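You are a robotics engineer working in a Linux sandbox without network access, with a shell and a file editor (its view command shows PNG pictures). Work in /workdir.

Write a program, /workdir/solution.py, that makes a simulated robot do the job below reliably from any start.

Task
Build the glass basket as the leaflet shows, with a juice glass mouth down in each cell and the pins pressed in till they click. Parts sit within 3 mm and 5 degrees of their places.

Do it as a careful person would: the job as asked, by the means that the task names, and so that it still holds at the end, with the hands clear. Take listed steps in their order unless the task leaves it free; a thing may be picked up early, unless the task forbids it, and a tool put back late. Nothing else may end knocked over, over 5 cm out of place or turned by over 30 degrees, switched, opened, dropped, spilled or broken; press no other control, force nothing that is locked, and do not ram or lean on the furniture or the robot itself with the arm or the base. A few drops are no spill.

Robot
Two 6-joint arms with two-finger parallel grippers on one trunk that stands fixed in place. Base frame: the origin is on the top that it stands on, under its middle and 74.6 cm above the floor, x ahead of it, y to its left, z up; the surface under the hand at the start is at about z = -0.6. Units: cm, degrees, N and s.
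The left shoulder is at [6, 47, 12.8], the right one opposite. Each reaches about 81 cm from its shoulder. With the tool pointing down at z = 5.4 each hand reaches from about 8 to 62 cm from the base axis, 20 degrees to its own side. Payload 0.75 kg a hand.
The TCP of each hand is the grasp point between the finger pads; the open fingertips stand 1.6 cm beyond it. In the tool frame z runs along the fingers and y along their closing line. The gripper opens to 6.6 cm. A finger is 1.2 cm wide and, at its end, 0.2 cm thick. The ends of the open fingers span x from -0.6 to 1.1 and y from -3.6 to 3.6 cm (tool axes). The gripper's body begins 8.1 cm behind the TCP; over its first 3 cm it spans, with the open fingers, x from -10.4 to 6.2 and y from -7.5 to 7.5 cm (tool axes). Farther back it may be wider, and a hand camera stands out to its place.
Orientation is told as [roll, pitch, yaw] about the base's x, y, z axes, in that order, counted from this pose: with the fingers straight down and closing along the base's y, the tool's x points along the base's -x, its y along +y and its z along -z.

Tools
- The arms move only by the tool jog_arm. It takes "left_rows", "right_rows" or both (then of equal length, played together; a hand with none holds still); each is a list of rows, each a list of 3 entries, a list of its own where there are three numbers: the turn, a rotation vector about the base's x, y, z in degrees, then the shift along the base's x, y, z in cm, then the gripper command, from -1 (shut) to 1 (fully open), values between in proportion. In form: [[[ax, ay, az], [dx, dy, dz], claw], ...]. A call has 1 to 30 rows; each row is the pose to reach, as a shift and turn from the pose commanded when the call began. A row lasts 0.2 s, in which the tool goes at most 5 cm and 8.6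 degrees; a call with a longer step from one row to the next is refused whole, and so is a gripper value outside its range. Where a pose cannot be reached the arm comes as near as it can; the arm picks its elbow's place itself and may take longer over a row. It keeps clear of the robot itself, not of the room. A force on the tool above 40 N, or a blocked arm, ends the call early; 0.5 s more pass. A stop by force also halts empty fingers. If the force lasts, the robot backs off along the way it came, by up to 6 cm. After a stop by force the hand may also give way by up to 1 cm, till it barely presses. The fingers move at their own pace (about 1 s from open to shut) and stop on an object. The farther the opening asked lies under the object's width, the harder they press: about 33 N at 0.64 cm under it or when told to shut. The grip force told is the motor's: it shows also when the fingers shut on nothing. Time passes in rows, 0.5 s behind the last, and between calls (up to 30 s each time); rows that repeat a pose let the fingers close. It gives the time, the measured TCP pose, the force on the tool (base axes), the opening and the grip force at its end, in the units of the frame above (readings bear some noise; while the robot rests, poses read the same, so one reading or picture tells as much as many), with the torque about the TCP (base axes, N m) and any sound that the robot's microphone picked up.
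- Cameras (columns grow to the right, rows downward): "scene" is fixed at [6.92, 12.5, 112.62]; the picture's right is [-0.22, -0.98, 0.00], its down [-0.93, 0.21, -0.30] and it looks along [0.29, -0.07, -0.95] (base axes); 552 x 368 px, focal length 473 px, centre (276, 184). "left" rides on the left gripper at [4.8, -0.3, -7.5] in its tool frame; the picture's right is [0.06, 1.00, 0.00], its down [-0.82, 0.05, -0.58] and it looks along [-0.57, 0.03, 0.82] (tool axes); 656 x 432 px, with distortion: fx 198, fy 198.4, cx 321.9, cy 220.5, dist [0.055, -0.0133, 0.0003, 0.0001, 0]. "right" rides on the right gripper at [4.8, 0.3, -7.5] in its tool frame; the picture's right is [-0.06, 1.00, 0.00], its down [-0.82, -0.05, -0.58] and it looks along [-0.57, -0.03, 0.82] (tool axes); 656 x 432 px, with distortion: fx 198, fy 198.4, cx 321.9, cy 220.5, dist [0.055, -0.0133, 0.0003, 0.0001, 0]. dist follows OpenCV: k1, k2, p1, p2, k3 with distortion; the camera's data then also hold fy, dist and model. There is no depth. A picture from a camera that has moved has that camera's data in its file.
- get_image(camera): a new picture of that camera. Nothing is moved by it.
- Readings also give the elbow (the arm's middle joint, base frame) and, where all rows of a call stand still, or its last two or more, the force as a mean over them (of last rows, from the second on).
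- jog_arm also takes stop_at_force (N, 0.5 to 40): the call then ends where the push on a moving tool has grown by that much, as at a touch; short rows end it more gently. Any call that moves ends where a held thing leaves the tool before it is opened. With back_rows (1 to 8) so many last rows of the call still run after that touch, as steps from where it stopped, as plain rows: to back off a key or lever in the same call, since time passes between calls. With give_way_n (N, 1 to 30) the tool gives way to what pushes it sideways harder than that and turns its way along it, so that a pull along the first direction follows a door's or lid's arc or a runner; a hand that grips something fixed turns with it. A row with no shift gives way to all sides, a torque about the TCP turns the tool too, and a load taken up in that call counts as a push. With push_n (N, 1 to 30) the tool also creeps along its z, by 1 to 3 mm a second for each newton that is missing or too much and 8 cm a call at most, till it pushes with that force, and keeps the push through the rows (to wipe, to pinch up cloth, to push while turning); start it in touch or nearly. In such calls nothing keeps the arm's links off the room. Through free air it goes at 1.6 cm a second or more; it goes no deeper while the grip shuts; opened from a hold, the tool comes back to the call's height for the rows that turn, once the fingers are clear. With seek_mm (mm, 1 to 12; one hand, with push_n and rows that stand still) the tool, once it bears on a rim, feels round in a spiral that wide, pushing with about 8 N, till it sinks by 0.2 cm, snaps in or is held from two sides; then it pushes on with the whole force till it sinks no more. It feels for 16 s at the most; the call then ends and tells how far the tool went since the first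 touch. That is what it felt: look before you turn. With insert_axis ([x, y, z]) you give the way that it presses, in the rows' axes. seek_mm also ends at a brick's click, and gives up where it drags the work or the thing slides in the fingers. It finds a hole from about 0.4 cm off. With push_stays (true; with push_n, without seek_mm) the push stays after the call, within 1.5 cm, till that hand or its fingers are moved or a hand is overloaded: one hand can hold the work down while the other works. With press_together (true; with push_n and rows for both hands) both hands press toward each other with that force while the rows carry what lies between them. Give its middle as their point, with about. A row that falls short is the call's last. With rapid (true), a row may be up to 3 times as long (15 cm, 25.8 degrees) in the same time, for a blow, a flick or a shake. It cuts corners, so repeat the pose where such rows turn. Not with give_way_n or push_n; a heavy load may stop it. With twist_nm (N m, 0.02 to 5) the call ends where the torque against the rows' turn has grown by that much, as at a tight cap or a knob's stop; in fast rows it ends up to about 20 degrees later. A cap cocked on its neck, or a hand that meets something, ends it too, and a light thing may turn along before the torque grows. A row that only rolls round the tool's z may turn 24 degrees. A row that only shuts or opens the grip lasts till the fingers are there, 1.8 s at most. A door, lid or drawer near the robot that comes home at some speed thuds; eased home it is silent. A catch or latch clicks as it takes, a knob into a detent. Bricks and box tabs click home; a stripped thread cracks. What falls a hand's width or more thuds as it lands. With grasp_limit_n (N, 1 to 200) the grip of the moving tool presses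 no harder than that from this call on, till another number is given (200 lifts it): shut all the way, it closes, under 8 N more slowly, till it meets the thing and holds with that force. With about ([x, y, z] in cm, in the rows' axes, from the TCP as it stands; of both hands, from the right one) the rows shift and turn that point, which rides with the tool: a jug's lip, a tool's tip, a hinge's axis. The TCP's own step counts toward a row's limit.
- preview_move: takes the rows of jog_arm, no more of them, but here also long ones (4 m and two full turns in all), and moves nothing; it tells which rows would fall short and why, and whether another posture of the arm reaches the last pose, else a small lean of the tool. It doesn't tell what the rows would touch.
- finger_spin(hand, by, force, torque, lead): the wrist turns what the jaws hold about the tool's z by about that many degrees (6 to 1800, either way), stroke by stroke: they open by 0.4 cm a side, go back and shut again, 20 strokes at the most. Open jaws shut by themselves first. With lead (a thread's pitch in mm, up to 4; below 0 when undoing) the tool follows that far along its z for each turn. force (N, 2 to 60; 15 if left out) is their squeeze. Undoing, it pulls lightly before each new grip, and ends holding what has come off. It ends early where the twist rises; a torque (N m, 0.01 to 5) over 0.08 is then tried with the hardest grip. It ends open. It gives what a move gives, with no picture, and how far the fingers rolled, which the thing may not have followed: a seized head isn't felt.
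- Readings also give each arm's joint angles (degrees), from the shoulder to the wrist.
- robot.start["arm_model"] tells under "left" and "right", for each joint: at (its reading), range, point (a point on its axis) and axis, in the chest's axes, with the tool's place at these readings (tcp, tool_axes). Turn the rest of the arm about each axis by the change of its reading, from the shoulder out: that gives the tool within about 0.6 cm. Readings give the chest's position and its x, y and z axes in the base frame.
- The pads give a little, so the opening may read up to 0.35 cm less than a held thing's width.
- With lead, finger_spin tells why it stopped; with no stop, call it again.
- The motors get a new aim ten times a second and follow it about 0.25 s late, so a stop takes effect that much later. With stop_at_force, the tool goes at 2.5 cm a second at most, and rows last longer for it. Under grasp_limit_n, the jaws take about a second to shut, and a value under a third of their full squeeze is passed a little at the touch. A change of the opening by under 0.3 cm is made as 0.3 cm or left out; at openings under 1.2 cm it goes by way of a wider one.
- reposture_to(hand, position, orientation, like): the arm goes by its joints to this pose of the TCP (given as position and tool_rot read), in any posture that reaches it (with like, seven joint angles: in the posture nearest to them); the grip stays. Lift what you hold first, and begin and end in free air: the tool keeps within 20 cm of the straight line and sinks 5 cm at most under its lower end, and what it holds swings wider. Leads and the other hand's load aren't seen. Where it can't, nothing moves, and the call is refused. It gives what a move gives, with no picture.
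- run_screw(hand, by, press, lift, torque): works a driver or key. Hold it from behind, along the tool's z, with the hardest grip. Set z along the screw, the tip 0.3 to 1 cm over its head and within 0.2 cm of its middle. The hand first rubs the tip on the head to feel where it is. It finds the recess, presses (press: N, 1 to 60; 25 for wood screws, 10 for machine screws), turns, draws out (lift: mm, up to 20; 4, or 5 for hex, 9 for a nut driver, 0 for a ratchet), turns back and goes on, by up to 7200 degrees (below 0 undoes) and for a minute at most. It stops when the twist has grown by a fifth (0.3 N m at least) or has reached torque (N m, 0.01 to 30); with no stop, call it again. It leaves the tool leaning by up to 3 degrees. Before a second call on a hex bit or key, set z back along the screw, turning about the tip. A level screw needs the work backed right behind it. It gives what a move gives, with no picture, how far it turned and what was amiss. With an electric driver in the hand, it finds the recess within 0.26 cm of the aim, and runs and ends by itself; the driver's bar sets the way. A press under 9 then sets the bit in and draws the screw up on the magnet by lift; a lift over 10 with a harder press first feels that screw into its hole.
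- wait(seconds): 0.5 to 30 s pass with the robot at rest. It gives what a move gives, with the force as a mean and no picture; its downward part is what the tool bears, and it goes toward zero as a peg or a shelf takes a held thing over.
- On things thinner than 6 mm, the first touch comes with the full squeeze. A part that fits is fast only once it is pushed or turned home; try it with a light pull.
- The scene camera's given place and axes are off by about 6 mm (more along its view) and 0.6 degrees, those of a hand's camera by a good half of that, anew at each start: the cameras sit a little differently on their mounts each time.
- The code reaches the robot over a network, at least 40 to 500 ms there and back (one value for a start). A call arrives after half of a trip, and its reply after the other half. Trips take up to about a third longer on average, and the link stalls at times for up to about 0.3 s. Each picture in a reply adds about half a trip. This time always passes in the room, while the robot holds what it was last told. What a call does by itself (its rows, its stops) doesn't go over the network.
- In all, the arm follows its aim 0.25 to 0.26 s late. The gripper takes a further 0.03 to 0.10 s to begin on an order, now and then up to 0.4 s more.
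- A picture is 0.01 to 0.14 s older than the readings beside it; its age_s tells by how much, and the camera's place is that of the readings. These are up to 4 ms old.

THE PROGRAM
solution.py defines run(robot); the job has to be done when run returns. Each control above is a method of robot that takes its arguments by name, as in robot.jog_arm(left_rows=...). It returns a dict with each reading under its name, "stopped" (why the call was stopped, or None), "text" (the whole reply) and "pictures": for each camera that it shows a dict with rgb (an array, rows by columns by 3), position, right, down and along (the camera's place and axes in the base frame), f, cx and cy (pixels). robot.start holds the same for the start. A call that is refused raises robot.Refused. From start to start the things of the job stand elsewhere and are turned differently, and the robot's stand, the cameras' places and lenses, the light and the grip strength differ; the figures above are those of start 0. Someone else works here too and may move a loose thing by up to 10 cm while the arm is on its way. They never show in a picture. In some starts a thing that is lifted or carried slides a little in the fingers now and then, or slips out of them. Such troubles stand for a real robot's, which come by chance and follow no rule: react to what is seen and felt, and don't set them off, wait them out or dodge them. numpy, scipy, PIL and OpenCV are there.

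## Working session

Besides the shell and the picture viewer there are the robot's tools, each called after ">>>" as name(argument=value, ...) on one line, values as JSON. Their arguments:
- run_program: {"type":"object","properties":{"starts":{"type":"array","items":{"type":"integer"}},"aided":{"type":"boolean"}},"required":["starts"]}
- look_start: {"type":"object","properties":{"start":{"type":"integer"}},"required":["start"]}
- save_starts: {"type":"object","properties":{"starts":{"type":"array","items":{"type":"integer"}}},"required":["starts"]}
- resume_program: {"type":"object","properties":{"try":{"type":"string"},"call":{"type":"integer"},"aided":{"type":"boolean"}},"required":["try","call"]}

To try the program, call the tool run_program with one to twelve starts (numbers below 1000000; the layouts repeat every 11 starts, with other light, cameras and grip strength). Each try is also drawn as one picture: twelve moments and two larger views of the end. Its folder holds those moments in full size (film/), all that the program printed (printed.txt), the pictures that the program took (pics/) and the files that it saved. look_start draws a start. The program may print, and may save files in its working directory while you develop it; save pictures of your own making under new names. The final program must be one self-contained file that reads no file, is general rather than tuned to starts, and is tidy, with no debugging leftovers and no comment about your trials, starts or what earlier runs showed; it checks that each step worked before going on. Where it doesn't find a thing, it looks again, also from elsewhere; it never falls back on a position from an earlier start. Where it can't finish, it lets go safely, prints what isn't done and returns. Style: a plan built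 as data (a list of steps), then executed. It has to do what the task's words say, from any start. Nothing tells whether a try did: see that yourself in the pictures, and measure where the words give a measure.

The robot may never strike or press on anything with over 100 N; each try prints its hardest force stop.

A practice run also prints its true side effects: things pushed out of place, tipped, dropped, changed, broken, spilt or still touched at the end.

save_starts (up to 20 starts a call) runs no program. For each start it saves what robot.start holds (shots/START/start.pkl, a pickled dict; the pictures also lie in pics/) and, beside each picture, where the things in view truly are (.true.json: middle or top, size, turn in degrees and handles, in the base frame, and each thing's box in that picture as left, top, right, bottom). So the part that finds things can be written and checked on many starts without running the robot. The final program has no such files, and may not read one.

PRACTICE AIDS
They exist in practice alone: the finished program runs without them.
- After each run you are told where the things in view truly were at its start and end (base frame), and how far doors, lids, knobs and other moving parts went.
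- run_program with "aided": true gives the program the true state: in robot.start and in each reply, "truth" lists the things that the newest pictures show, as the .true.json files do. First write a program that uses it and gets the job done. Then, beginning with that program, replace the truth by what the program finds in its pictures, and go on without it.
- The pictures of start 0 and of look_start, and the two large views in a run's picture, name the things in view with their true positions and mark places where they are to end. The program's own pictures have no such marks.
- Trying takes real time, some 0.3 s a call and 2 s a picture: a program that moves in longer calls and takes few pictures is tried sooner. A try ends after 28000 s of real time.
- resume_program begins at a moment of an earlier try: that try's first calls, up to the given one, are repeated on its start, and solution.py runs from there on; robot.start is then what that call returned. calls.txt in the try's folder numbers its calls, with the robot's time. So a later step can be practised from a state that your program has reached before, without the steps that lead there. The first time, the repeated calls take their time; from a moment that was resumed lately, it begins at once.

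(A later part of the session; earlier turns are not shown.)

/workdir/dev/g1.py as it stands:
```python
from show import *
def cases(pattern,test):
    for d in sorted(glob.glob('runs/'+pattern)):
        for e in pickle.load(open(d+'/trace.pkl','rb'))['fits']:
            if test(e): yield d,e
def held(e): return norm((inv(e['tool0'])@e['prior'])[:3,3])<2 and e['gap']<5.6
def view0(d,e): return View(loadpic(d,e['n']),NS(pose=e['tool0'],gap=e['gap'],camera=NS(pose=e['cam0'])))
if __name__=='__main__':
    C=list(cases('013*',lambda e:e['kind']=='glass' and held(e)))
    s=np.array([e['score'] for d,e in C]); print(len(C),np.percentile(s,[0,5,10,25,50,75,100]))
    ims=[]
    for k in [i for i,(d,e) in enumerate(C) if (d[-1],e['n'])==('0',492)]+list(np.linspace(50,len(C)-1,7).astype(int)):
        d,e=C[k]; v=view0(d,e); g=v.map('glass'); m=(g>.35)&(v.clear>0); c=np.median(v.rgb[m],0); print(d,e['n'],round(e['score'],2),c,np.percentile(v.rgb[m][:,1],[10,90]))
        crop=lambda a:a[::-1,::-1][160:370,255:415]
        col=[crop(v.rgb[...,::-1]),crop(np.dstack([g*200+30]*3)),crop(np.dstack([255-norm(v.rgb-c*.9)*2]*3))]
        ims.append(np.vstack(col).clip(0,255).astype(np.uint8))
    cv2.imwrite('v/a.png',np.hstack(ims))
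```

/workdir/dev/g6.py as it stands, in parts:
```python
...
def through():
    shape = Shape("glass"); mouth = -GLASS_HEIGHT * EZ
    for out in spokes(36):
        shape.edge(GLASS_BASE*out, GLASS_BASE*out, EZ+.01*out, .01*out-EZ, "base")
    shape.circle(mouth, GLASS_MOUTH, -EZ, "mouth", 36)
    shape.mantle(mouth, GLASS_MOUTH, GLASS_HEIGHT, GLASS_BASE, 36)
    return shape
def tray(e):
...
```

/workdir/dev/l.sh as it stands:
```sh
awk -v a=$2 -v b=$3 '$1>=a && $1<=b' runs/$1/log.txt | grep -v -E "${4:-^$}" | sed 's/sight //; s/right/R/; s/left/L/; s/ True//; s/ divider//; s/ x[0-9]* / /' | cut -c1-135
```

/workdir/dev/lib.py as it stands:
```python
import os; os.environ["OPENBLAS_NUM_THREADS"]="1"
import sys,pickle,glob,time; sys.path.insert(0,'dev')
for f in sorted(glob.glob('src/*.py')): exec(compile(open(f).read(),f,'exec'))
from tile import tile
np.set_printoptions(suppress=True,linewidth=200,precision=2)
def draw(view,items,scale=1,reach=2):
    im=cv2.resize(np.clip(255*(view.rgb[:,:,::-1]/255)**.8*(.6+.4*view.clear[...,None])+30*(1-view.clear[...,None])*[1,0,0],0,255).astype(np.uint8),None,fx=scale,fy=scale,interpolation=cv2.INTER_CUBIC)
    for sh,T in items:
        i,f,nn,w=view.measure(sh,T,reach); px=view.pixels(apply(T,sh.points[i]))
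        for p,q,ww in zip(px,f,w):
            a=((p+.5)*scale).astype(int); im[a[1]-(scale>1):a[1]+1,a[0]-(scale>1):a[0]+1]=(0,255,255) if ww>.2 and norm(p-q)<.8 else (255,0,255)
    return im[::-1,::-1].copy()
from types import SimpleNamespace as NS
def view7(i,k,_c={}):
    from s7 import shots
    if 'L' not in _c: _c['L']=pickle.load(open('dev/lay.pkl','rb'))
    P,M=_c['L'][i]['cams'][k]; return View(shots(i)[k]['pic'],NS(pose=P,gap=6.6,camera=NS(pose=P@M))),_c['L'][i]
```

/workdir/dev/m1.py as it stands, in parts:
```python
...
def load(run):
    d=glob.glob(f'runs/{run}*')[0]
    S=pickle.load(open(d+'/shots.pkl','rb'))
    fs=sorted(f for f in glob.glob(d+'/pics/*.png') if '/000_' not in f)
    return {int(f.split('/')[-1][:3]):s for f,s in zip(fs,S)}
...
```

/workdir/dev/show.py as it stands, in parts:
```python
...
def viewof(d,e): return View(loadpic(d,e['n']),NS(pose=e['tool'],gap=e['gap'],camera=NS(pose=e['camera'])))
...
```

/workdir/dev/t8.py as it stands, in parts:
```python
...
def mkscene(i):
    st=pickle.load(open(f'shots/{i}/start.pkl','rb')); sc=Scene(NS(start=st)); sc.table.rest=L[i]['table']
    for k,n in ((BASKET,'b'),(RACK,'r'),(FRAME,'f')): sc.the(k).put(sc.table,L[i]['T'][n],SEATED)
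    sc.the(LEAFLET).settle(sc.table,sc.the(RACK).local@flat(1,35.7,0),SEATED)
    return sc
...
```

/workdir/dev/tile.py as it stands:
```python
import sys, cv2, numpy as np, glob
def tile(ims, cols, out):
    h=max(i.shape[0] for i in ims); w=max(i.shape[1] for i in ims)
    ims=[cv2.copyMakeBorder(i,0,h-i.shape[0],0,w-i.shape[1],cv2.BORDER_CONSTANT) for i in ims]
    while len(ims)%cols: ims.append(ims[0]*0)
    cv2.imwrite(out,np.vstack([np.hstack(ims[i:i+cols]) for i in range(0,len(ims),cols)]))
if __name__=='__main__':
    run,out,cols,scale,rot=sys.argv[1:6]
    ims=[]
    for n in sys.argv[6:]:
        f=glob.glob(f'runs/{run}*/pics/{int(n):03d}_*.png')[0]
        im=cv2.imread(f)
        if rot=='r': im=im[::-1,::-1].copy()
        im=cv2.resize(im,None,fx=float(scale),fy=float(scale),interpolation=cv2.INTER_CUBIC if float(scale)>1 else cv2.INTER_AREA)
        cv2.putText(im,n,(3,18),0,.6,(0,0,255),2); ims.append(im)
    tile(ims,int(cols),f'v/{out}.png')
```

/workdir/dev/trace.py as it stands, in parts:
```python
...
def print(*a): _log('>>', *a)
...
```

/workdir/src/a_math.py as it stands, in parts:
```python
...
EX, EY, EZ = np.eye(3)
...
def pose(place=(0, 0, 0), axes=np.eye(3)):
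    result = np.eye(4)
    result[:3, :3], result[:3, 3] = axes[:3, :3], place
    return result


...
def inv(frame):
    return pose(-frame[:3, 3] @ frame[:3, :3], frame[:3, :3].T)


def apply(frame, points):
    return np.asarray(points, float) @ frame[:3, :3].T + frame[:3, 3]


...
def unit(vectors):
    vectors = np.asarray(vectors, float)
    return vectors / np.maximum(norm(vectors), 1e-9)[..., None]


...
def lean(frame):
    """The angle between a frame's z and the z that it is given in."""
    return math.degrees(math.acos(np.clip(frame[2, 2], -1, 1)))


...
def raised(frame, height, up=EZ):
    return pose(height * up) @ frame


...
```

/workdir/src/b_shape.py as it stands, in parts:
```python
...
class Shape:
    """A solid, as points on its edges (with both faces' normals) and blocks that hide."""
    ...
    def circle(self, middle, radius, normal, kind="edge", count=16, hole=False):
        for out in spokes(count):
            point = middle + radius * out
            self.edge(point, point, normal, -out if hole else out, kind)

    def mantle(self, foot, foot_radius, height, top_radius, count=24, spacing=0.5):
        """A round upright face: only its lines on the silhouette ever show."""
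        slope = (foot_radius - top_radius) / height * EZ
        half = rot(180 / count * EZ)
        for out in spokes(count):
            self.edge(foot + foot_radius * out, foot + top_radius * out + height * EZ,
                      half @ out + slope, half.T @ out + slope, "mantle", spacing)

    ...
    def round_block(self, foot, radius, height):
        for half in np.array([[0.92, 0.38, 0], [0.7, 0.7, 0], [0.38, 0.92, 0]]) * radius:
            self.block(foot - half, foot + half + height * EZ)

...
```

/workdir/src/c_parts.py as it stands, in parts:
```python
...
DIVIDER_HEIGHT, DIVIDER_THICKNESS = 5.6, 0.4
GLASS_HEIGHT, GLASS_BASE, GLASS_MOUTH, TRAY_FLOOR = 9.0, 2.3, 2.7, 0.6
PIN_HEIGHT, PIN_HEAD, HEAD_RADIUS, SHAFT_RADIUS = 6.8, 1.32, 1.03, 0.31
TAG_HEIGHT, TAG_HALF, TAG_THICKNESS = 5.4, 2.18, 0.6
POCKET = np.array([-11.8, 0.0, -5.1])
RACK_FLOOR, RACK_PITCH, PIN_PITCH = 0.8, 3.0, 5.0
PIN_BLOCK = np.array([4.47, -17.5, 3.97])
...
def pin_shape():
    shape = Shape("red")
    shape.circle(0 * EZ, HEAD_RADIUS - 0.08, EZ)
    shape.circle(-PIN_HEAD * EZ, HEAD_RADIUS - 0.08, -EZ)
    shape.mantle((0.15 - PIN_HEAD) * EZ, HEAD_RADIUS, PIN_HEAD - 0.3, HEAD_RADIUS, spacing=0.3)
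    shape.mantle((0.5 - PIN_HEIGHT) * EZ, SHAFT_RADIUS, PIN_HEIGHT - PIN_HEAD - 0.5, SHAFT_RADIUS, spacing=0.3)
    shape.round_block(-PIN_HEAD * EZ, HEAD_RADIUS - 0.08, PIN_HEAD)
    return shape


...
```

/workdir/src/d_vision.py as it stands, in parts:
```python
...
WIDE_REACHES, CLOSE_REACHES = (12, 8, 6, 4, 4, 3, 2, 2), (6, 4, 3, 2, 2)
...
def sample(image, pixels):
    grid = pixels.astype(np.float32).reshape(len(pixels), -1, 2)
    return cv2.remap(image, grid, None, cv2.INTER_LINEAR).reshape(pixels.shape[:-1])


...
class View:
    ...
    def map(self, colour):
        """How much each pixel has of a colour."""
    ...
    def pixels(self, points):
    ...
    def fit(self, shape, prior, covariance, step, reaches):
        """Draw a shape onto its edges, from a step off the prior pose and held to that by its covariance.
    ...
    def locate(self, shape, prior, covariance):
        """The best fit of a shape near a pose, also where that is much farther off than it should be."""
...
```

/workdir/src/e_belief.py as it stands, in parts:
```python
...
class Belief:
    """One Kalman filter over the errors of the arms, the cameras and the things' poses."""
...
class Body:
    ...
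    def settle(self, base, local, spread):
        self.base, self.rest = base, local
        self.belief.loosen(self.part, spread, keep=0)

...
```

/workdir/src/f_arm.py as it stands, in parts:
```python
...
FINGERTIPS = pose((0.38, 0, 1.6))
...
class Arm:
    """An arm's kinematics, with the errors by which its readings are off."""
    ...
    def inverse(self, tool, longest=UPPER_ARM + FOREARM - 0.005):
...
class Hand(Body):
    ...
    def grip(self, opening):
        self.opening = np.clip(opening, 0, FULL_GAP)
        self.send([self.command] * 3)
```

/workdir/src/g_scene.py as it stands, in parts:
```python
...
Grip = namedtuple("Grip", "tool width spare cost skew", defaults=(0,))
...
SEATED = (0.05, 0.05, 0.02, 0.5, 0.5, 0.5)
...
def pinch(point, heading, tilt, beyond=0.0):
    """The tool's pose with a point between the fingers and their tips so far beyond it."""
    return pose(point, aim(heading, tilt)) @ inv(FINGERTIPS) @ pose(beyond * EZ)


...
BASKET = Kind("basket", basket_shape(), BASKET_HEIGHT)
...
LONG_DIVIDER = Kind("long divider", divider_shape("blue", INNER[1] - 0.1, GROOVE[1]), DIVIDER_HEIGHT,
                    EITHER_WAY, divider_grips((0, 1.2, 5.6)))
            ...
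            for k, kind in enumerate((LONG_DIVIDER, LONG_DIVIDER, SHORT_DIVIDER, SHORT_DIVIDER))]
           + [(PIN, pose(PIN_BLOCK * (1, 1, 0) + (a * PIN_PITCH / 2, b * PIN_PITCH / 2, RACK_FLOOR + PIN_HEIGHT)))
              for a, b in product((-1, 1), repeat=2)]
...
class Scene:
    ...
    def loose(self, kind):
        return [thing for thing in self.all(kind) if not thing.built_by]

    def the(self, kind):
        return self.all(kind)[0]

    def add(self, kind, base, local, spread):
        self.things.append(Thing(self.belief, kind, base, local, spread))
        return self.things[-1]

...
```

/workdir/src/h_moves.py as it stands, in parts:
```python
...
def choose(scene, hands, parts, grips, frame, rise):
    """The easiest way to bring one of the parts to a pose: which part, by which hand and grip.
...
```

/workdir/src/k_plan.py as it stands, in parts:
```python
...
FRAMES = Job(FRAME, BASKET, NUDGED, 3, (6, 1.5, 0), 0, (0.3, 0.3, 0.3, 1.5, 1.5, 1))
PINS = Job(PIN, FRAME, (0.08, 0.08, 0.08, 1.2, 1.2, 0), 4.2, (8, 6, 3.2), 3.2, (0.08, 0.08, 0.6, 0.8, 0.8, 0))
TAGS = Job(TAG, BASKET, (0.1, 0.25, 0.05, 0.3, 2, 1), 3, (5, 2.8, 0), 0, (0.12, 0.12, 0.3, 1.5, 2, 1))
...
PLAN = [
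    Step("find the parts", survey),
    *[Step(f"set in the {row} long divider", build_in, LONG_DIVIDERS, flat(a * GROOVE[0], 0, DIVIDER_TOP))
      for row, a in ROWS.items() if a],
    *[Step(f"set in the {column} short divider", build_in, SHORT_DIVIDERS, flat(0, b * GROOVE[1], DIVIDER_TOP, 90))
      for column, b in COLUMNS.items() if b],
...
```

View /workdir/v/a.png

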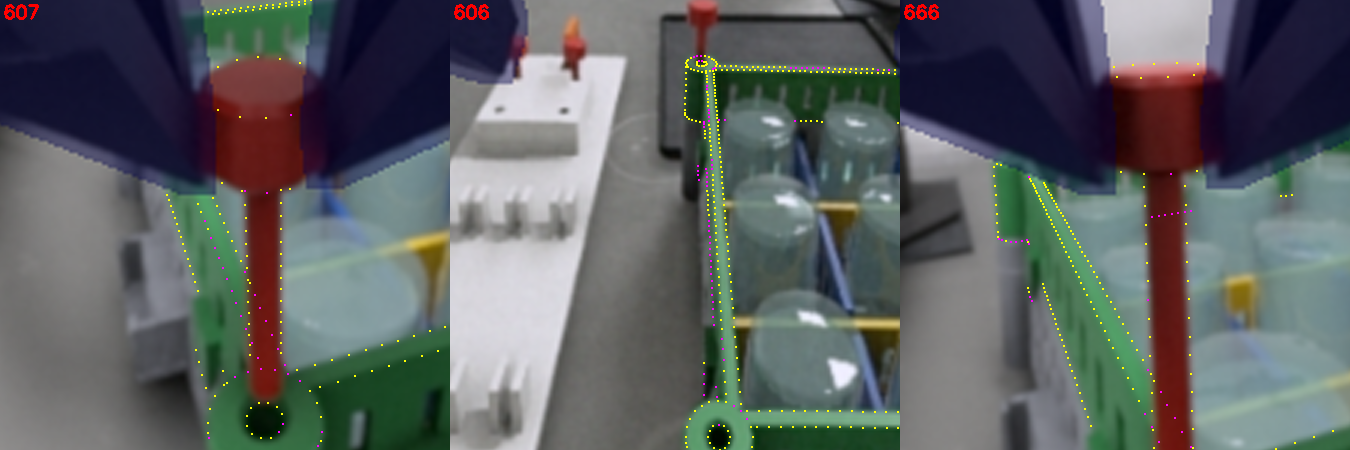

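```bash
cd /workdir && cat > dev/p1.py <<'E'
from g1 import *
C=[c for p in ('014*','015*') for c in cases(p,lambda e:e['kind']=='pin' and held(e) and e['ok'])]
# first held views only (free hanging)
rows=[];ims=[]
for d,e in C:
    F=[P for k,P in e['all'] if k=='frame'][0]
    h=(e['pose'][2,3]-F[2,3])-PIN_HEIGHT
    if h<.5: continue
    v=viewof(d,e); P=e['pose']; cam=inv(P)@e['camera']; back=unit(cam[:3,3]+PIN_HEIGHT*EZ); side=unit(np.cross(EZ,back))
    el=math.degrees(math.asin(back[2]))
    z=np.arange(-5.5,-7.8,-.02); s=np.arange(-.7,.7,.02)
    px=v.pixels(apply(P,z[:,None,None]*EZ+s[None,:,None]*side)); m=sample(v.map('red'),px)
    prof=m[:,32:39].mean(1); k=np.argmax(prof[:-6]-prof[6:])+3
    rows.append((el,z[k],int(d[-2:])))
    ims.append((el,np.dstack([sample(v.rgb[...,c],px) for c in (2,1,0)])))
R=np.array(rows)
for lo in range(0,70,8):
    s=R[(R[:,0]>=lo)&(R[:,0]<lo+8)]
    if len(s): print(lo,len(s),s[:,0].mean().round(1),np.percentile(s[:,1],[10,50,90]))
ims.sort(key=lambda x:x[0]); sel=[ims[i] for i in np.linspace(0,len(ims)-1,9).astype(int)]; print([round(a) for a,_ in sel])
im=cv2.resize(np.hstack([b for a,b in sel]).clip(0,255).astype(np.uint8),None,fx=2,fy=2); im[130,::4]=255
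cv2.imwrite('v/a.png',im)
E
python3 dev/p1.py
```

```text
16 2 21.5 [-7.21 -7.15 -7.09]
24 14 29.0 [-7.71 -7.16 -6.78]
32 17 36.7 [-7.22 -6.94 -6.59]
40 30 43.1 [-6.96 -6.71 -6.46]
48 22 52.0 [-7.6  -6.78 -6.54]
56 43 58.7 [-7.72 -7.72 -7.53]
[21, 32, 39, 43, 48, 54, 58, 59, 61]
```

View /workdir/v/a.png

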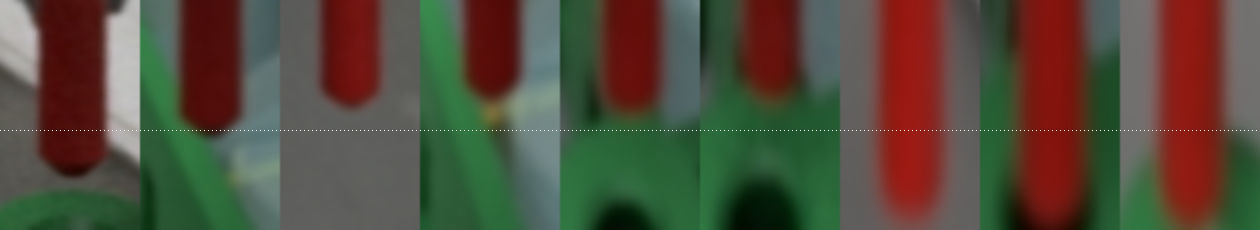

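```bash
cd /workdir && cat > dev/p2.py <<'E'
from g1 import *
C=[c for p in ('014*','015*') for c in cases(p,lambda e:e['kind']=='pin' and held(e) and e['ok'])]
rows=[];ims=[]
for d,e in C:
    F=[P for k,P in e['all'] if k=='frame'][0]
    h=(e['pose'][2,3]-F[2,3])-PIN_HEIGHT
    if h<.5: continue
    P=e['pose']; cam=inv(P)@e['camera']; back=unit(cam[:3,3]); side=unit(np.cross(EZ,back))
    el=math.degrees(math.asin(back[2])); rows.append((el,d,e,side))
rows.sort(key=lambda r:r[0])
for el,d,e,side in [rows[i] for i in (0,1,3,8,20,50,75,110)]:
    v=viewof(d,e); P=e['pose']; z=np.arange(1.5,-8,-.015); s=np.arange(-1.25,1.25,.015)
    px=v.pixels(apply(P,z[:,None,None]*EZ+s[None,:,None]*side)); print(d,e['n'],round(el),round(180-lean(inv(e['tool'])@P)))
    im=np.dstack([255*(sample(v.rgb[...,c],px)/255)**.6 for c in (2,1,0)])
    for k in range(0,8): im[int((1.5+k)/.015),::6]=255
    ims.append(im)
cv2.imwrite('v/a.png',np.hstack(ims).clip(0,255).astype(np.uint8))
E
python3 dev/p2.py
```

```text
runs/014_start12 671 -18 75
runs/014_start12 675 -17 75
runs/015_start14 737 -10 65
runs/014_start12 623 -9 66
runs/015_start18 595 -1 59
runs/015_start13 690 11 46
runs/014_start12 701 26 32
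runs/015_start13 635 36 22
```

View /workdir/v/a.png

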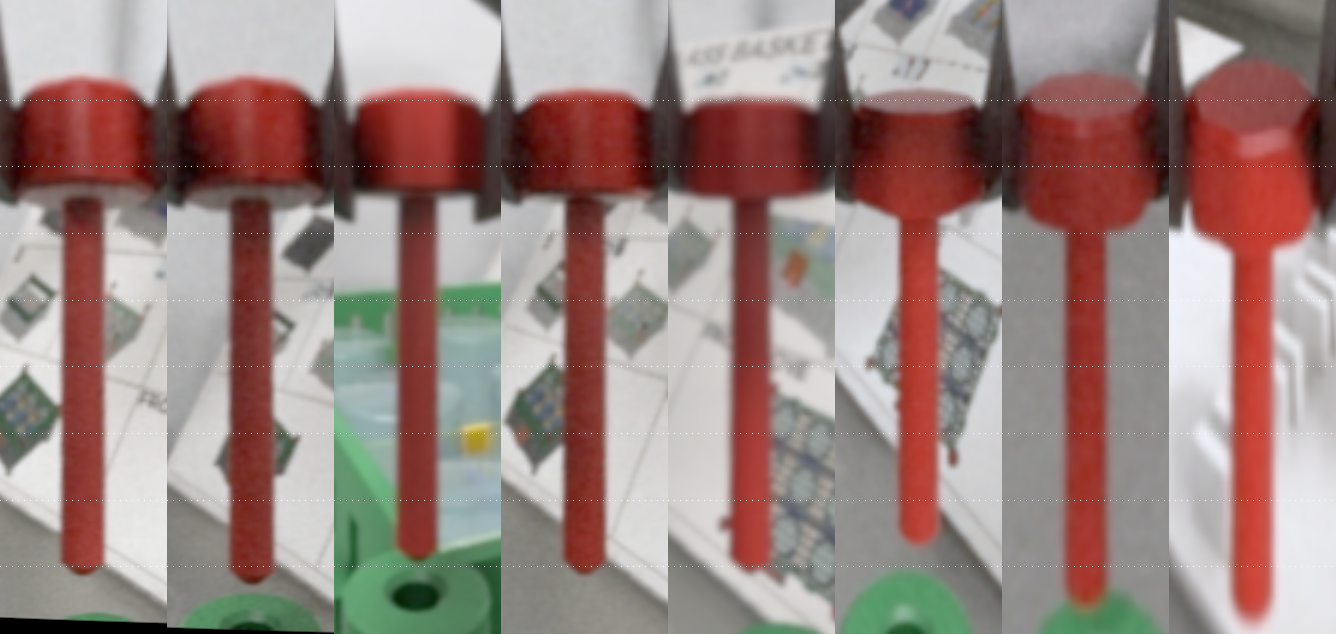

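```bash
cd /workdir && cat > dev/p3.py <<'E'
from g1 import *
def pin2(H=1.4,R=1.0,Rt=.85,c=.15,Rb=1.0,r=.3,L=7.1,cone=.25,rt=.1):
    s=Shape('red'); s.circle(0*EZ,Rt,EZ); s.circle(-H*EZ,Rb,-EZ); s.mantle(-H*EZ,Rb,H-c,R,spacing=.3)
    s.mantle((cone-L)*EZ,r,L-H-cone,r,spacing=.3); s.circle((cone-L)*EZ,r,-EZ,'tip',20); s.round_block(-H*EZ,.95,H-c); return s
C=[c for p in ('013*','014*','015*') for c in cases(p,lambda e:e['kind']=='pin' and e['ok'])]
S=[]
for (d0,e0),(d,e) in zip(C,C[1:]):
    if held(e) and e0['gap']>6 and e0['side']==e['side'] and e0['pose'][2,3]<9: S.append((d,e0,e,view0(d,e0),view0(d,e)))
print(len(S))
def test(**k):
    sh=pin2(**k); R=[]
    for d,e0,e,v0,v in S:
        f=v.locate(sh,e['prior'],e['doubt']); f=v.fit(sh,e['prior'],e['doubt'],f.step,WIDE_REACHES); T=e['tool0']
        f0=v0.fit(Shape().add(sh).add(NS(blocks=e0['blocks']),inv(e0['prior']),edges=False),e0['prior'],e0['doubt']*4,np.zeros(6),CLOSE_REACHES)
        st=np.r_[f.step[:3]@T[:3,:3],f.step[3:]@T[:3,:3]]; R.append([180-lean(inv(T)@e['prior']),f.score,*st,f0.score,f0.step[2]])
    R=np.array(R); print(k,'score',R[:,1].mean().round(3),R[:,8].mean().round(3),'z',R[:,9].mean().round(2),*[f'| t{R[m,0].mean():.0f} n{m.sum()} pitch {np.median(R[m,6]):.1f}+-{R[m,6].std():.1f} xz {np.median(R[m,2]):.2f} {np.median(R[m,4]):.2f}' for m in (R[:,0]<30,(R[:,0]>30)&(R[:,0]<50),R[:,0]>50)])
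if __name__=='__main__':
    test()
    for k in (dict(L=7.0),dict(L=7.2),dict(L=7.3),dict(H=1.3),dict(H=1.5),dict(Rt=.8),dict(Rt=.9),dict(Rb=.95),dict(Rb=1.05),dict(r=.28),dict(r=.32)): test(**k)
E
python3 dev/p3.py
```

```text
46
{} score 0.909 0.682 z 0.06 | t25 n26 pitch 0.4+-0.9 xz -0.11 -0.02 | t41 n12 pitch 0.0+-3.1 xz -0.11 0.07 | t58 n8 pitch 0.3+-1.8 xz -0.10 0.12
{'L': 7.0} score 0.911 0.694 z 0.06 | t25 n26 pitch 0.9+-0.9 xz -0.10 -0.04 | t41 n12 pitch 0.5+-3.1 xz -0.06 0.02 | t58 n8 pitch 0.6+-1.8 xz -0.04 0.05
{'L': 7.2} score 0.905 0.692 z 0.06 | t25 n26 pitch -0.1+-0.9 xz -0.12 0.01 | t41 n12 pitch -0.5+-3.1 xz -0.14 0.14 | t58 n8 pitch -1.2+-1.8 xz -0.08 0.14
{'L': 7.3} score 0.897 0.693 z 0.06 | t25 n26 pitch -0.6+-0.9 xz -0.13 0.03 | t41 n12 pitch -0.9+-3.2 xz -0.15 0.16 | t58 n8 pitch -2.1+-1.7 xz -0.11 0.14
{'H': 1.3} score 0.884 0.659 z 0.12 | t25 n26 pitch -0.5+-1.0 xz 0.02 -0.16 | t41 n12 pitch -0.4+-3.4 xz -0.07 0.05 | t58 n8 pitch -1.8+-1.5 xz 0.00 0.09
{'H': 1.5} score 0.882 0.659 z 0.01 | t25 n26 pitch 1.0+-1.0 xz -0.20 0.12 | t41 n12 pitch 0.6+-3.0 xz -0.15 0.17 | t58 n8 pitch 0.8+-2.1 xz -0.20 0.39
{'Rt': 0.8} score 0.894 0.636 z 0.11 | t25 n26 pitch -0.1+-0.9 xz -0.06 -0.12 | t41 n12 pitch -0.4+-3.1 xz -0.06 0.02 | t58 n8 pitch -0.3+-1.7 xz -0.07 0.10
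{'Rt': 0.9} score 0.899 0.698 z 0.0 | t25 n26 pitch 0.8+-0.9 xz -0.16 0.09 | t41 n12 pitch 0.4+-3.2 xz -0.14 0.15 | t58 n8 pitch 0.2+-1.8 xz -0.08 0.13
{'Rb': 0.95} score 0.906 0.686 z 0.15 | t25 n26 pitch -0.2+-0.9 xz -0.04 -0.09 | t41 n12 pitch -0.4+-3.2 xz -0.07 0.02 | t58 n8 pitch -0.5+-2.0 xz -0.05 0.08
{'Rb': 1.05} score 0.902 0.645 z -0.02 | t25 n26 pitch 0.9+-1.0 xz -0.18 0.07 | t41 n12 pitch 0.4+-3.0 xz -0.12 0.13 | t58 n8 pitch 0.4+-1.6 xz -0.10 0.15
{'r': 0.28} score 0.89 0.679 z 0.04 | t25 n26 pitch 0.7+-1.0 xz -0.14 0.06 | t41 n12 pitch 0.7+-3.2 xz -0.16 0.15 | t58 n8 pitch 0.2+-1.8 xz -0.08 0.17
{'r': 0.32} score 0.909 0.672 z 0.09 | t25 n26 pitch -0.0+-0.9 xz -0.08 -0.08 | t41 n12 pitch -0.6+-3.0 xz -0.05 -0.01 | t58 n8 pitch -0.7+-1.7 xz -0.06 0.05
```

```bash
cd /workdir && cat > /tmp/e2.py <<'E'
import sys; sys.path.insert(0,'dev'); from ed import *
sub('c','6.8, 1.32, 1.03, 0.31','7.1, 1.4, 0.99, 0.31')
cut('c','    shape.circle(0 * EZ, HEAD_RADIUS - 0.08, EZ)','    return shape','''    tip = (0.25 - PIN_HEIGHT) * EZ
    shape.circle(0 * EZ, HEAD_RADIUS - 0.13, EZ)
    shape.circle(-PIN_HEAD * EZ, HEAD_RADIUS, -EZ)
    shape.circle(tip, SHAFT_RADIUS, -EZ, count=20)
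    shape.mantle(-PIN_HEAD * EZ, HEAD_RADIUS, PIN_HEAD - 0.15, HEAD_RADIUS, spacing=0.3)
    shape.mantle(tip, SHAFT_RADIUS, -PIN_HEAD - tip[2], SHAFT_RADIUS, spacing=0.3)
    shape.round_block(-PIN_HEAD * EZ, HEAD_RADIUS - 0.05, PIN_HEAD - 0.1)
''')
sub('g','pose(PIN_BLOCK * (1, 1, 0) + (a * PIN_PITCH / 2, b * PIN_PITCH / 2, RACK_FLOOR + PIN_HEIGHT))','pose(PIN_BLOCK + (a * PIN_PITCH / 2, b * PIN_PITCH / 2, PIN_PROUD))')
sub('c','RACK_FLOOR, RACK_PITCH, PIN_PITCH = 0.8, 3.0, 5.0','RACK_FLOOR, RACK_PITCH, PIN_PITCH, PIN_PROUD = 0.8, 3.0, 5.0, 3.7')
sub('k','4.2, (8, 6, 3.2), 3.2','4.5, (8, 6.15, 3.2), 3.2')
E
python3 /tmp/e2.py
sh dev/l.sh 015_start13 56 66 basket | head -14; sh dev/l.sh 015_start16 88 97 basket| head -14;  sh dev/l.sh 015_start13 112 150 'basket|slide' | head -30
```

```text
56 slide L [54.1 -2.01 7.41] off [-.18 -0 -.49 .11 .43 -.17] F [-3.5 1.9 1.1] gap 1.58
57 slide L [54.1 -2.01 7.41] off [.03 .03 -.16 .16 .35 .06] F [-6.5 4.3 -.6] gap 1.58
58 slide L [54.1 -2.01 4.66] off [.11 -.01 .44 -.07 -.29 -.02] F [-1.7 1.1 1.5] gap 1.58
59 slide L [54.1 -2.01 4.66] off [.08 .06 -.04 .16 -.22 .01] F [2.5 -1 1.3] gap 1.58
60 grip L 0 0.38 24.0 moved [-.22 -.2 0 -.16 .98 .39]
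61 slide L [53.9 -2.15 8.03] off [-.39 -.12 -1.89 1.07 1.89 .5] F [7.8 -6.8 -9.2] gap 0.31
62 !! stopped in row 3 (L hand): the force on the tool passed its limit at 40 N (the readings are from after the stop); the commanded p
62 ?? TROUBLE stopped in row 3 (L hand): the force on the tool passed its limit at 40 N (the readings are from after the stop); the com
62 >> Trouble with 'set in the front long': stopped in row 3 (L hand): the force on the tool passed its limit at 40 N (the readings are
63 grip L 0 0.29 23.7 moved [.01 -.01 -.02 .01 .07 .03]
65 travel L [30.7 .25 13] off [.98 -.61 1.63 -1.85 -2.25 .02] q [-48 18 94 -55 46 84]
88 grip R 1.6 1.56 0.0 moved [.09 .07 -.03 .19 .1 .05]
89 slide R [54.7 -6.33 7.9] off [.16 .02 .06 .23 -.14 -.15] F [13.3 8.3 .9] gap 1.56
90 slide R [54.7 -6.33 5.11] off [-.01 -.13 .01 .17 -.15 -0] F [.3 .7 2.8] gap 1.56
91 slide R [54.7 -6.33 5.11] off [-.01 -.07 -.11 .03 .18 -0] F [-7.8 -5 .2] gap 1.56
92 grip R 0 0.31 33.0 moved [-.1 .08 .07 -.07 .59 -.55]
93 slide R [54.6 -6.32 8.48] off [-.39 .29 -1.01 -1.13 .82 .29] F [1.7 2.7 -7.9] gap 0.29
94 !! stopped in row 9 (R hand): the force on the tool passed its limit at 40 N (the readings are from after the stop); the commanded p
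94 ?? TROUBLE stopped in row 9 (R hand): the force on the tool passed its limit at 40 N (the readings are from after the stop); the com
94 >> Trouble with 'set in the L short': stopped in row 9 (R hand): the force on the tool passed its limit at 40 N (the readings are fr
95 grip R 0 0.29 32.9 moved [.01 0 .01 .11 .08 .04]
97 travel R [24.4 2.44 13.5] off [.97 -.13 .54 -.49 -.36 -1.62] q [79 32 65 -30 80 86]
112 L pic111 short 0.89 n146 [-.1 -.01 -.06 -.24 -.11 .02] at [34.3 1.3 8.85]
112 -- riding short -0.27 [.01 -.08 -.32 -.28 -.25 -.08]
118 L pic117 short 0.88 n102 [.06 0 .02 -.14 .45 -.43] at [34.4 1.35 5.71]
118 -- riding short -0.16 [.09 -.05 -.26 -.31 .61 -.19]
119 grip R 1.19 1.2 0.0 moved [-.03 -.06 -.18 .07 -.02 -.15]
121 grip R 6.6 6.55 0.0 moved [-.05 .05 .14 .06 .3 .02]
123 L pic122 short 0.73 n107 [-.02 -.04 -.03 -8.31 2.07 -.06] at [34.3 1.34 4.93]
123 ++ placed short [-.01 -.04 -.03 -8.54 .69 -.09]
123 ?? TROUBLE the short does not sit R
123 >> Trouble with 'set in the L short': the short divider does not sit R
124 travel R [16.7 -18.4 29.8] off [.04 -.12 .14 -.66 .19 -.5] q [69 -33 114 -0 62 -4]
125 travel R [28.5 -7.39 29.5] off [.24 .19 -.1 -.1 .09 .5] q [64 8 70 -9 83 19]
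127 travel R [16.7 -18.3 29.8] off [-.17 -.17 .11 .01 -.06 -.37] q [70 -33 114 -0 61 -3]
128 travel R [28.6 -7.33 29.5] off [.21 .01 -.35 -.18 .4 .42] q [64 7 70 -9 83 19]
130 travel R [16.7 -18.3 29.8] off [-.08 -.2 .24 -.05 -.05 -.06] q [69 -33 114 0 62 -4]
130 == choose short 0.2 L tip [0 .6 -2.64] tilt 20 skew 0 from [34.3 1.41 4.93]
131 travel L [34.6 1.19 9.05] off [-.32 .62 -.06 2.78 -.46 -1.24] q [-61 26 81 10 57 -56]
132 L pic132 short 0.95 n119 [-.2 .11 .24 3.15 -.94 .54] at [34 1.52 5.17]
133 grip L 1.6 1.61 0.0 moved [.01 .01 0 -.01 -0 .2]
138 grip L 0 0.34 24.0 moved [.1 .01 .06 .32 -.45 -.38]
140 travel L [34.7 1.38 12.7] off [.12 -.12 -.14 .11 .04 -.53] q [-62 28 70 14 70 -55]
142 R pic141 short 0.79 n228 [.33 -.03 -.08 -.34 2.56 -.11] at [34.7 1.31 13.2]
145 R pic144 short 0.76 n228 [.03 0 .02 -.29 .47 .07] at [34.1 1.16 11.8]
```

```bash
cd /workdir && cat > dev/j2.py <<'E'
from lib import *
for r,ns in (('015_start13',(60,61,62,64)),('015_start16',(93,94,96)),('014_start11',(102,103,105))):
    M=pickle.load(open(f'runs/{r}/trace.pkl','rb'))['moves']
    for m in M:
        if m['n'] in ns or m['n']==ns[0]-2:
            a=Arm(Belief(),np.array([6,47 if m['side']=='left' else -47,12.8]),None)
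            print(r,m['n'],'q0',m['q0'][:3],'aim',m['path'][-1][:3],'q',m['q'][:3],'cmd',a.inverse(m['C'])[:3])
E
python3 dev/j2.py; for r in 015_start13 015_start16 014_start11; do grep -E "rack True|choose (long|short)" runs/$r/log.txt | sed 's/ divider//; s/sight //; s/ True//' | head -10 | cut -c1-110 | tail -8; done;  grep -h -A1 "grip .* 0 0\.[23]" runs/01[45]*/log.txt | grep slide | sed 's/[][]//g' | awk '$4>45{printf "%s:%s/%s ", $4,$10,$17}'
```

```text
015_start13 58 q0 [-34.09  61.21  30.07] aim [-34.14  61.7   34.14] q [-34.12  61.64  33.43] cmd [-34.35  62.53  32.56]
015_start13 61 q0 [-34.3   61.87  33.85] aim [-34.3   60.8   29.46] q [-34.63  62.07  30.06] cmd [-34.55  59.57  27.71]
015_start16 91 q0 [32.71 49.95 49.89] aim [32.83 50.36 49.06] q [32.74 50.4  49.19] cmd [32.87 50.95 47.15]
015_start16 93 q0 [32.84 50.49 48.84] aim [32.84 49.19 44.76] q [33.41 50.32 44.16] cmd [32.95 47.82 42.75]
014_start11 100 q0 [38.21 49.65 51.28] aim [38.29 49.44 51.13] q [38.21 49.24 51.27] cmd [38.35 48.03 49.2 ]
014_start11 102 q0 [38.63 49.22 51.28] aim [38.63 47.76 47.48] q [39.   49.05 48.11] cmd [38.75 46.5  45.4 ]
16 == choose long 1.3 left tip [0 -1.2 -2.24] tilt 38 skew 4 from [50.9 -3.6 5.3]
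19 left pic19 rack 0.66 n709 x8 [-.04 -.2 0 -.16 -.07 .07] at [50.9 -3.76 -1.12]
52 == choose long 3.0 left tip [0 -1.2 -1.96] tilt 46 skew 8 from [53.9 -4.13 5.26]
54 left pic54 rack 0.56 n688 x8 [.05 -.04 -.05 -.11 -.04 -.04] at [50.9 -3.82 -1.15]
88 == choose short 1.0 right tip [0 .6 -2.36] tilt 38 skew -4 from [56.9 -4.52 5.26]
91 right pic91 rack 0.63 n304 x8 [-1.01 .47 -.21 -.21 -.26 1.71] at [50.2 -3.73 -1.26]
130 == choose short 0.2 left tip [0 .6 -2.64] tilt 20 skew 0 from [34.3 1.41 4.93]
163 == choose short 1.5 right tip [0 .6 -2.36] tilt 46 skew -4 from [59 -4.51 5.07]
16 == choose long 0.3 left tip [0 -1.2 -2.52] tilt 30 skew 0 from [48.7 -1.64 5.67]
19 left pic19 rack 0.64 n775 x8 [.04 -.05 -0 -.13 -.17 -.05] at [48.7 -1.66 -.74]
52 == choose long 0.8 left tip [0 -1.2 -2.24] tilt 30 skew 4 from [51.7 -1.55 5.66]
54 left pic54 rack 0.60 n745 x8 [.01 -.02 -0 -.04 -.24 .04] at [48.7 -1.67 -.76]
84 == choose short 1.4 right tip [0 -4.7 -1.99] tilt 30 skew -4 from [54.7 -1.43 5.64]
87 right pic87 rack 0.76 n412 x8 [.18 .05 -.14 -.02 -.73 -.18] at [48.6 -1.71 -.85]
122 == choose short 2.1 left tip [0 -7 -1.83] tilt 38 skew 4 from [57.6 -1.36 5.61]
125 left pic125 rack 0.62 n460 x8 [-2.9 1.59 .01 -.25 -.15 -6.69] at [46 -.27 -.76]
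16 == choose long 0.3 right tip [0 0 -2.6] tilt 30 skew 0 from [49.7 -1.09 5.92]
18 right pic18 rack 0.75 n511 x8 [-.13 -.03 -.24 -.49 -.04 .45] at [49.6 -1.14 -.53]
91 == choose long 0.7 right tip [0 -1.2 -2.24] tilt 30 skew -4 from [52.6 -1 5.76]
93 right pic93 rack 0.62 n452 x8 [.03 -.03 -.04 -.01 -.09 .03] at [49.6 -1.03 -.65]
130 == choose short 1.5 right tip [0 -4.7 -1.99] tilt 30 skew -4 from [55.7 -.98 5.75]
132 right pic132 rack 0.61 n370 x8 [-1.99 -.24 .07 .11 .6 3.32] at [48 -1.18 -.6]
163 == choose short 1.8 left tip [0 -4.7 -1.99] tilt 38 skew 4 from [56.9 -.65 5.74]
166 left pic166 rack 0.62 n514 x8 [-.06 .21 .15 -.03 -.29 .16] at [47.8 -1 -.62]
49.5:-.22/-4.4 52.4:-1.88/-9.7 54.1:-.13/-4.4 56.4:-.06/-3.9 50.4:-.06/-4.4 53.6:.22/-4.2 56.4:-.03/-3.6 58.6:.07/-4.3 50.6:-.16/-5.2 53.5:-.19/-4.7 56.6:-.01/-3.7 59.5:-.13/-4 47.7:-.16/-3.9 50.7:-.14/-3.6 53.4:-.06/-3.5 56.4:-.07/-3.9 46.8:.21/-4.3 49.7:.12/-4.5 49.9:.03/-4.1 52.9:.01/-4 55.9:-.03/-4 50.9:.09/-3.9 53.9:-1.89/-9.2 56.1:-.02/-4.3 58.9:-.12/-3.7 47.8:-.05/-3.3 50.8:.03/-4 53.5:.02/-4.4 56.5:.15/-3.8 48.7:-.11/-4.1 51.5:-.16/-4.4 54.6:-1.01/-7.9 55.4:-.07/-3.8 50.2:-.01/-3.4 53.1:-2.15/-10.4 56.1:-1.2/-7.6 57.2:-.32/-4.6 49:.04/-3.5 52:-.08/-4 55.2:.18/-3.4 58:-.22/-3.5 49.3:-.03/-3.2 52.2:-.06/-3.4 55.5:-.89/-6.8 56.8:-.23/-3.7 48.9:-.18/-3.7 51.9:-.1/-4.4 54.8:-.1/-1.3 49.7:-.08/-4.3 52.6:-.04/-3.4 55.4:.07/-3.2 58.4:-1.02/-6 
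```

```bash
cd /workdir && cat > dev/k1.py <<'E'
import glob,re,collections
R=collections.defaultdict(list)
for f in sorted(glob.glob('runs/01[3-9]*/log.txt')+glob.glob('runs/0[2-9]*/log.txt')):
    w=None
    for l in open(f):
        t=l.replace('[','').replace(']','').split()
        if 'choose' in l: w=t if 'divider' in l and float(t[-3])>45 else None; g=False
        elif w and t[1]=='grip' and t[3]=='0': g=t
        elif w and g and t[1]=='slide':
            R[(abs(int(w[14])),w[6])].append(f"t{w[12]}:{t[9]}"+('!' if float(t[9])<-.6 else '')); w=None
for k in sorted(R): print(k,*R[k])
E
python3 dev/k1.py
```

```text
(0, 'left') t20:-.26 t30:-.03 t20:-.07 t20:.05 t20:.14 t30:.13 t20:-.16 t20:-.08 t30:-.09 t30:.01 t20:-.06 t30:.22 t20:-.16 t20:-.14 t20:.21 t20:.12 t20:.03 t30:.01 t20:-.05 t20:.03 t30:-.11 t30:-.01 t20:.04 t20:-.08 t30:.18 t30:-.22 t20:-.03 t30:-.06 t20:-.18 t30:-.1 t30:-.08
(0, 'right') t30:.04 t30:-.12 t30:-.09 t30:-.22 t20:-.16 t30:-.19 t38:-.32
(4, 'left') t38:-.14 t46:.03 t30:.15 t38:-.05 t30:.11 t38:-.31 t38:-.06 t38:-.03 t30:.07 t30:-.06 t38:-.07 t38:-.03 t38:.09 t30:.02 t38:.15 t30:-.16 t38:-.07 t38:-2.15! t30:-.89! t38:-.1 t38:-.04
(4, 'right') t30:-.18 t30:.1 t38:-.17 t30:-.69! t30:-1.88! t30:-.13 t38:-.01 t46:-.13 t38:-.02 t46:-.12 t30:-1.01! t38:-.23 t30:.07 t38:-1.02!
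(8, 'left') t46:-.07 t46:-1.89! t38:-1.2! t38:-.06
(12, 'left') t46:-1.01!
```

```bash
cd /workdir
cat > dev/t9.py <<'E'
from t8 import *
def grips(offsets,tilts,skews):
    return [Grip(pinch((0, -offset, -2.6 + 0.07 * (offset + abs(skew))), 90, tilt), DIVIDER_THICKNESS, 1.2,
                 (offset / 7) ** 2 + ((tilt - 20) / 35) ** 2 + (skew / 3) ** 2, skew) for offset, tilt, skew in product(offsets, tilts, skews)]
T=(20,30,38,46,54,62,70); S=(0,2.5,-2.5)
for i in range(11):
    sc=mkscene(i); B=sc.the(BASKET); print(i,end=' ')
    for st in PLAN[1:5]:
        j=st.job; P=st.place; drop=float(sys.argv[1])
        G=grips((0,1.2,5.6) if j.kind is LONG_DIVIDER else (-.6,1.5,4.7,7),T,S)
        try: w=choose(sc,sc.hands,sc.loose(j.kind),G,raised(B.pose@P,drop),j.stops[0]-drop)
        except Trouble: print('| XXX',end=''); continue
        tip=w.grip.tool@FINGERTIPS; q=w.hand.arm.inverse(raised(w.part.pose@w.tool,3.4))
        print(f'| {w.cost:.1f}{w.hand.side[0]} t{180-lean(tip):.0f} o{-tip[1,3]:.1f} s{w.grip.skew} e{q[2]:.0f} sh{q[1]:.0f}',end=' ')
        w.part.settle(B,P,SEATED); w.part.built_by=st.label
    print()
E
python3 dev/t9.py 2 > /tmp/o1 & python3 dev/t9.py 3 > /tmp/o2; wait; cat /tmp/o1; echo; cat /tmp/o2
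```

```text
0 | 0.4l t30 o1.2 s0 e43 sh50 | 1.3l t38 o1.2 s2.5 e44 sh51 | 1.6r t30 o7.0 s0 e40 sh51 | 2.6r t38 o7.0 s0 e30 sh58 
1 | 0.2l t20 o1.2 s0 e46 sh47 | 0.3l t30 o-0.0 s0 e46 sh49 | 1.5l t30 o1.5 s2.5 e41 sh51 | 7.5l t46 o-0.6 s0 e38 sh57 
2 | 1.9l t38 o1.2 s2.5 e32 sh57 | 4.3r t30 o1.2 s0 e47 sh47 | 1.5r t30 o7.0 s0 e53 sh44 | 1.7r t30 o7.0 s0 e37 sh52 
3 | 0.2l t20 o-0.0 s0 e55 sh43 | 0.3l t20 o1.2 s0 e45 sh48 | 0.8l t30 o-0.6 s0 e35 sh55 | 2.5r t38 o7.0 s0 e31 sh58 
4 | 0.3l t20 o1.2 s0 e44 sh48 | 0.5l t30 o1.2 s0 e41 sh51 | 2.5l t38 o-0.6 s2.5 e30 sh59 | 10.0r t54 o7.0 s-2.5 e33 sh61 
5 | 0.3l t30 o1.2 s0 e47 sh48 | 1.2l t38 o1.2 s2.5 e48 sh49 | 1.6r t30 o7.0 s0 e43 sh50 | 2.4r t38 o7.0 s0 e33 sh57 
6 | 0.3l t20 o1.2 s0 e43 sh49 | 0.3l t30 o1.2 s0 e46 sh49 | 1.8l t30 o1.5 s2.5 e34 sh55 | 13.0l t46 o-0.6 s0 e25 sh63 
7 | 0.5l t30 o1.2 s0 e42 sh51 | 1.7l t38 o1.2 s2.5 e37 sh55 | 21.0l t38 o7.0 s2.5 e30 sh58 | 1.9r t38 o7.0 s0 e43 sh51 
8 | 0.2l t20 o-0.0 s0 e63 sh38 | 0.2l t20 o-0.0 s0 e54 sh44 | 0.4l t20 o1.5 s0 e47 sh47 | 0.6l t30 o-0.6 s0 e39 sh53 
9 | 0.3l t20 o1.2 s0 e44 sh49 | 0.6l t30 o1.2 s0 e40 sh52 | 6.0l t38 o1.5 s2.5 e35 sh56 | 2.0r t38 o7.0 s0 e40 sh53 
10 | 0.2l t20 o1.2 s0 e46 sh48 | 0.3l t30 o1.2 s0 e48 sh48 | 1.7l t30 o1.5 s2.5 e36 sh54 | 4.9r t46 o7.0 s-2.5 e30 sh60 

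0 | 0.4l t30 o1.2 s0 e43 sh50 | 1.3l t38 o1.2 s2.5 e44 sh51 | 1.6r t30 o7.0 s0 e40 sh51 | 2.3r t54 o1.5 s0 e32 sh62 
1 | 0.2l t20 o1.2 s0 e46 sh47 | 0.3l t30 o-0.0 s0 e46 sh49 | 0.8l t30 o1.5 s0 e37 sh53 | 6.7l t46 o-0.6 s0 e38 sh57 
2 | 1.9l t38 o1.2 s2.5 e32 sh57 | 4.3r t30 o1.2 s0 e47 sh47 | 1.1r t30 o1.5 s0 e31 sh56 | 1.2r t46 o1.5 s0 e41 sh54 
3 | 0.2l t20 o-0.0 s0 e55 sh43 | 0.3l t20 o1.2 s0 e45 sh48 | 0.6l t30 o1.5 s0 e43 sh51 | 2.3r t38 o7.0 s0 e31 sh58 
4 | 0.3l t20 o1.2 s0 e44 sh48 | 0.5l t30 o1.2 s0 e41 sh51 | 2.5l t38 o-0.6 s2.5 e30 sh59 | 4.9r t54 o7.0 s-2.5 e33 sh61 
5 | 0.3l t30 o1.2 s0 e47 sh48 | 1.2l t38 o1.2 s2.5 e48 sh49 | 1.6r t38 o1.5 s-2.5 e40 sh53 | 2.0r t54 o1.5 s0 e35 sh60 
6 | 0.3l t20 o1.2 s0 e43 sh49 | 0.3l t30 o1.2 s0 e46 sh49 | 1.6l t30 o1.5 s2.5 e34 sh55 | 12.2l t46 o-0.6 s0 e25 sh63 
7 | 0.5l t30 o1.2 s0 e42 sh51 | 1.7l t38 o1.2 s2.5 e37 sh55 | 19.6l t46 o7.0 s0 e34 sh58 | 1.6r t54 o1.5 s0 e43 sh56 
8 | 0.2l t20 o-0.0 s0 e63 sh38 | 0.2l t20 o-0.0 s0 e54 sh44 | 0.4l t20 o1.5 s0 e47 sh47 | 0.6l t30 o-0.6 s0 e39 sh53 
9 | 0.3l t20 o1.2 s0 e44 sh49 | 0.6l t30 o1.2 s0 e40 sh52 | 4.3l t38 o1.5 s2.5 e35 sh56 | 1.7r t54 o1.5 s0 e40 sh58 
10 | 0.2l t20 o1.2 s0 e46 sh48 | 0.3l t30 o1.2 s0 e48 sh48 | 1.1l t30 o1.5 s0 e31 sh57 | 3.7r t46 o7.0 s-2.5 e30 sh60 
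```

```bash
cd /workdir && cat > solution.py <<'E'
def run(robot):
    robot.get_image(camera='right')
    for k in range(11):
        r=robot.jog_arm(left_rows=[[[0,0,0],[0,0,.25],-1],[[0,0,0],[0,0,.5],-1],[[0,0,0],[0,0,.5],-1]])
        print(k,r['left_position'],r['left_ft_force'],r['left_finger_gap'],r['left_joint angles'][3],r['stopped'])
        if k in (3,6,10): robot.get_image(camera='right')
        if r['stopped']: break
E
```

```text
(no output)
```

>>> resume_program(try="015_start13", call=60)

```text
start 13: the program ran to its end; ended at 113 s after 15 calls; force stops 0; side effects: gr long is still touched; picture: runs/016_start13/film.png
truly, at the start (base frame, cm): 
truly, at the end (base frame, cm): 
0 [54.35, -1.42, 5.61] [-5.7, 3.4, -0.5] 0.36 34.1 None
1 [54.18, -1.39, 5.71] [-6.3, 2.9, -1.1] 0.36 33.6 None
2 [54.16, -1.38, 5.71] [-1.6, -0.6, -2.4] 0.36 33.6 None
3 [54.06, -1.31, 5.84] [10.3, -5.8, 0.2] 0.34 33.1 None
4 [54.06, -1.32, 5.84] [-1.5, 0.4, -4.3] 0.34 33.0 None
5 [53.99, -1.29, 5.99] [-2.5, 0.1, -5.4] 0.34 32.4 None
6 [53.92, -1.36, 6.62] [-6.5, 1.9, -6.7] 0.31 30.8 None
7 [53.92, -1.49, 7.18] [-6.1, 2.1, -6.2] 0.31 29.6 None
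8 [53.89, -1.55, 7.51] [-3.7, 0.9, -5.7] 0.31 28.8 None
9 [53.9, -1.59, 8.35] [2.0, -1.7, -2.5] 0.31 27.0 None
10 [53.83, -1.61, 8.52] [-5.6, 2.7, -6.7] 0.31 26.3 None
```

```bash
cd /workdir && ls runs/016_start13/pics | tail; python3 - <<'E'
import cv2,glob,numpy as np
fs=sorted(glob.glob('runs/016_start13/pics/*right.png'))[-4:]
ims=[cv2.resize(cv2.imread(f)[::-1,::-1][150:310,340:500],None,fx=4,fy=4,interpolation=cv2.INTER_CUBIC) for f in (fs[0],fs[3])]
cv2.imwrite('v/a.png',np.hstack(ims))
E
ls runs/016_start13/film
```

```text
077_right.json
077_right.png
083_right.json
083_right.png
087_right.json
087_right.png
093_right.json
093_right.png
00_0s.png
01_15s.png
02_21s.png
03_33s.png
04_49s.png
05_55s.png
06_67s.png
07_74s.png
08_85s.png
09_98s.png
10_103s.png
11_113s.png
```

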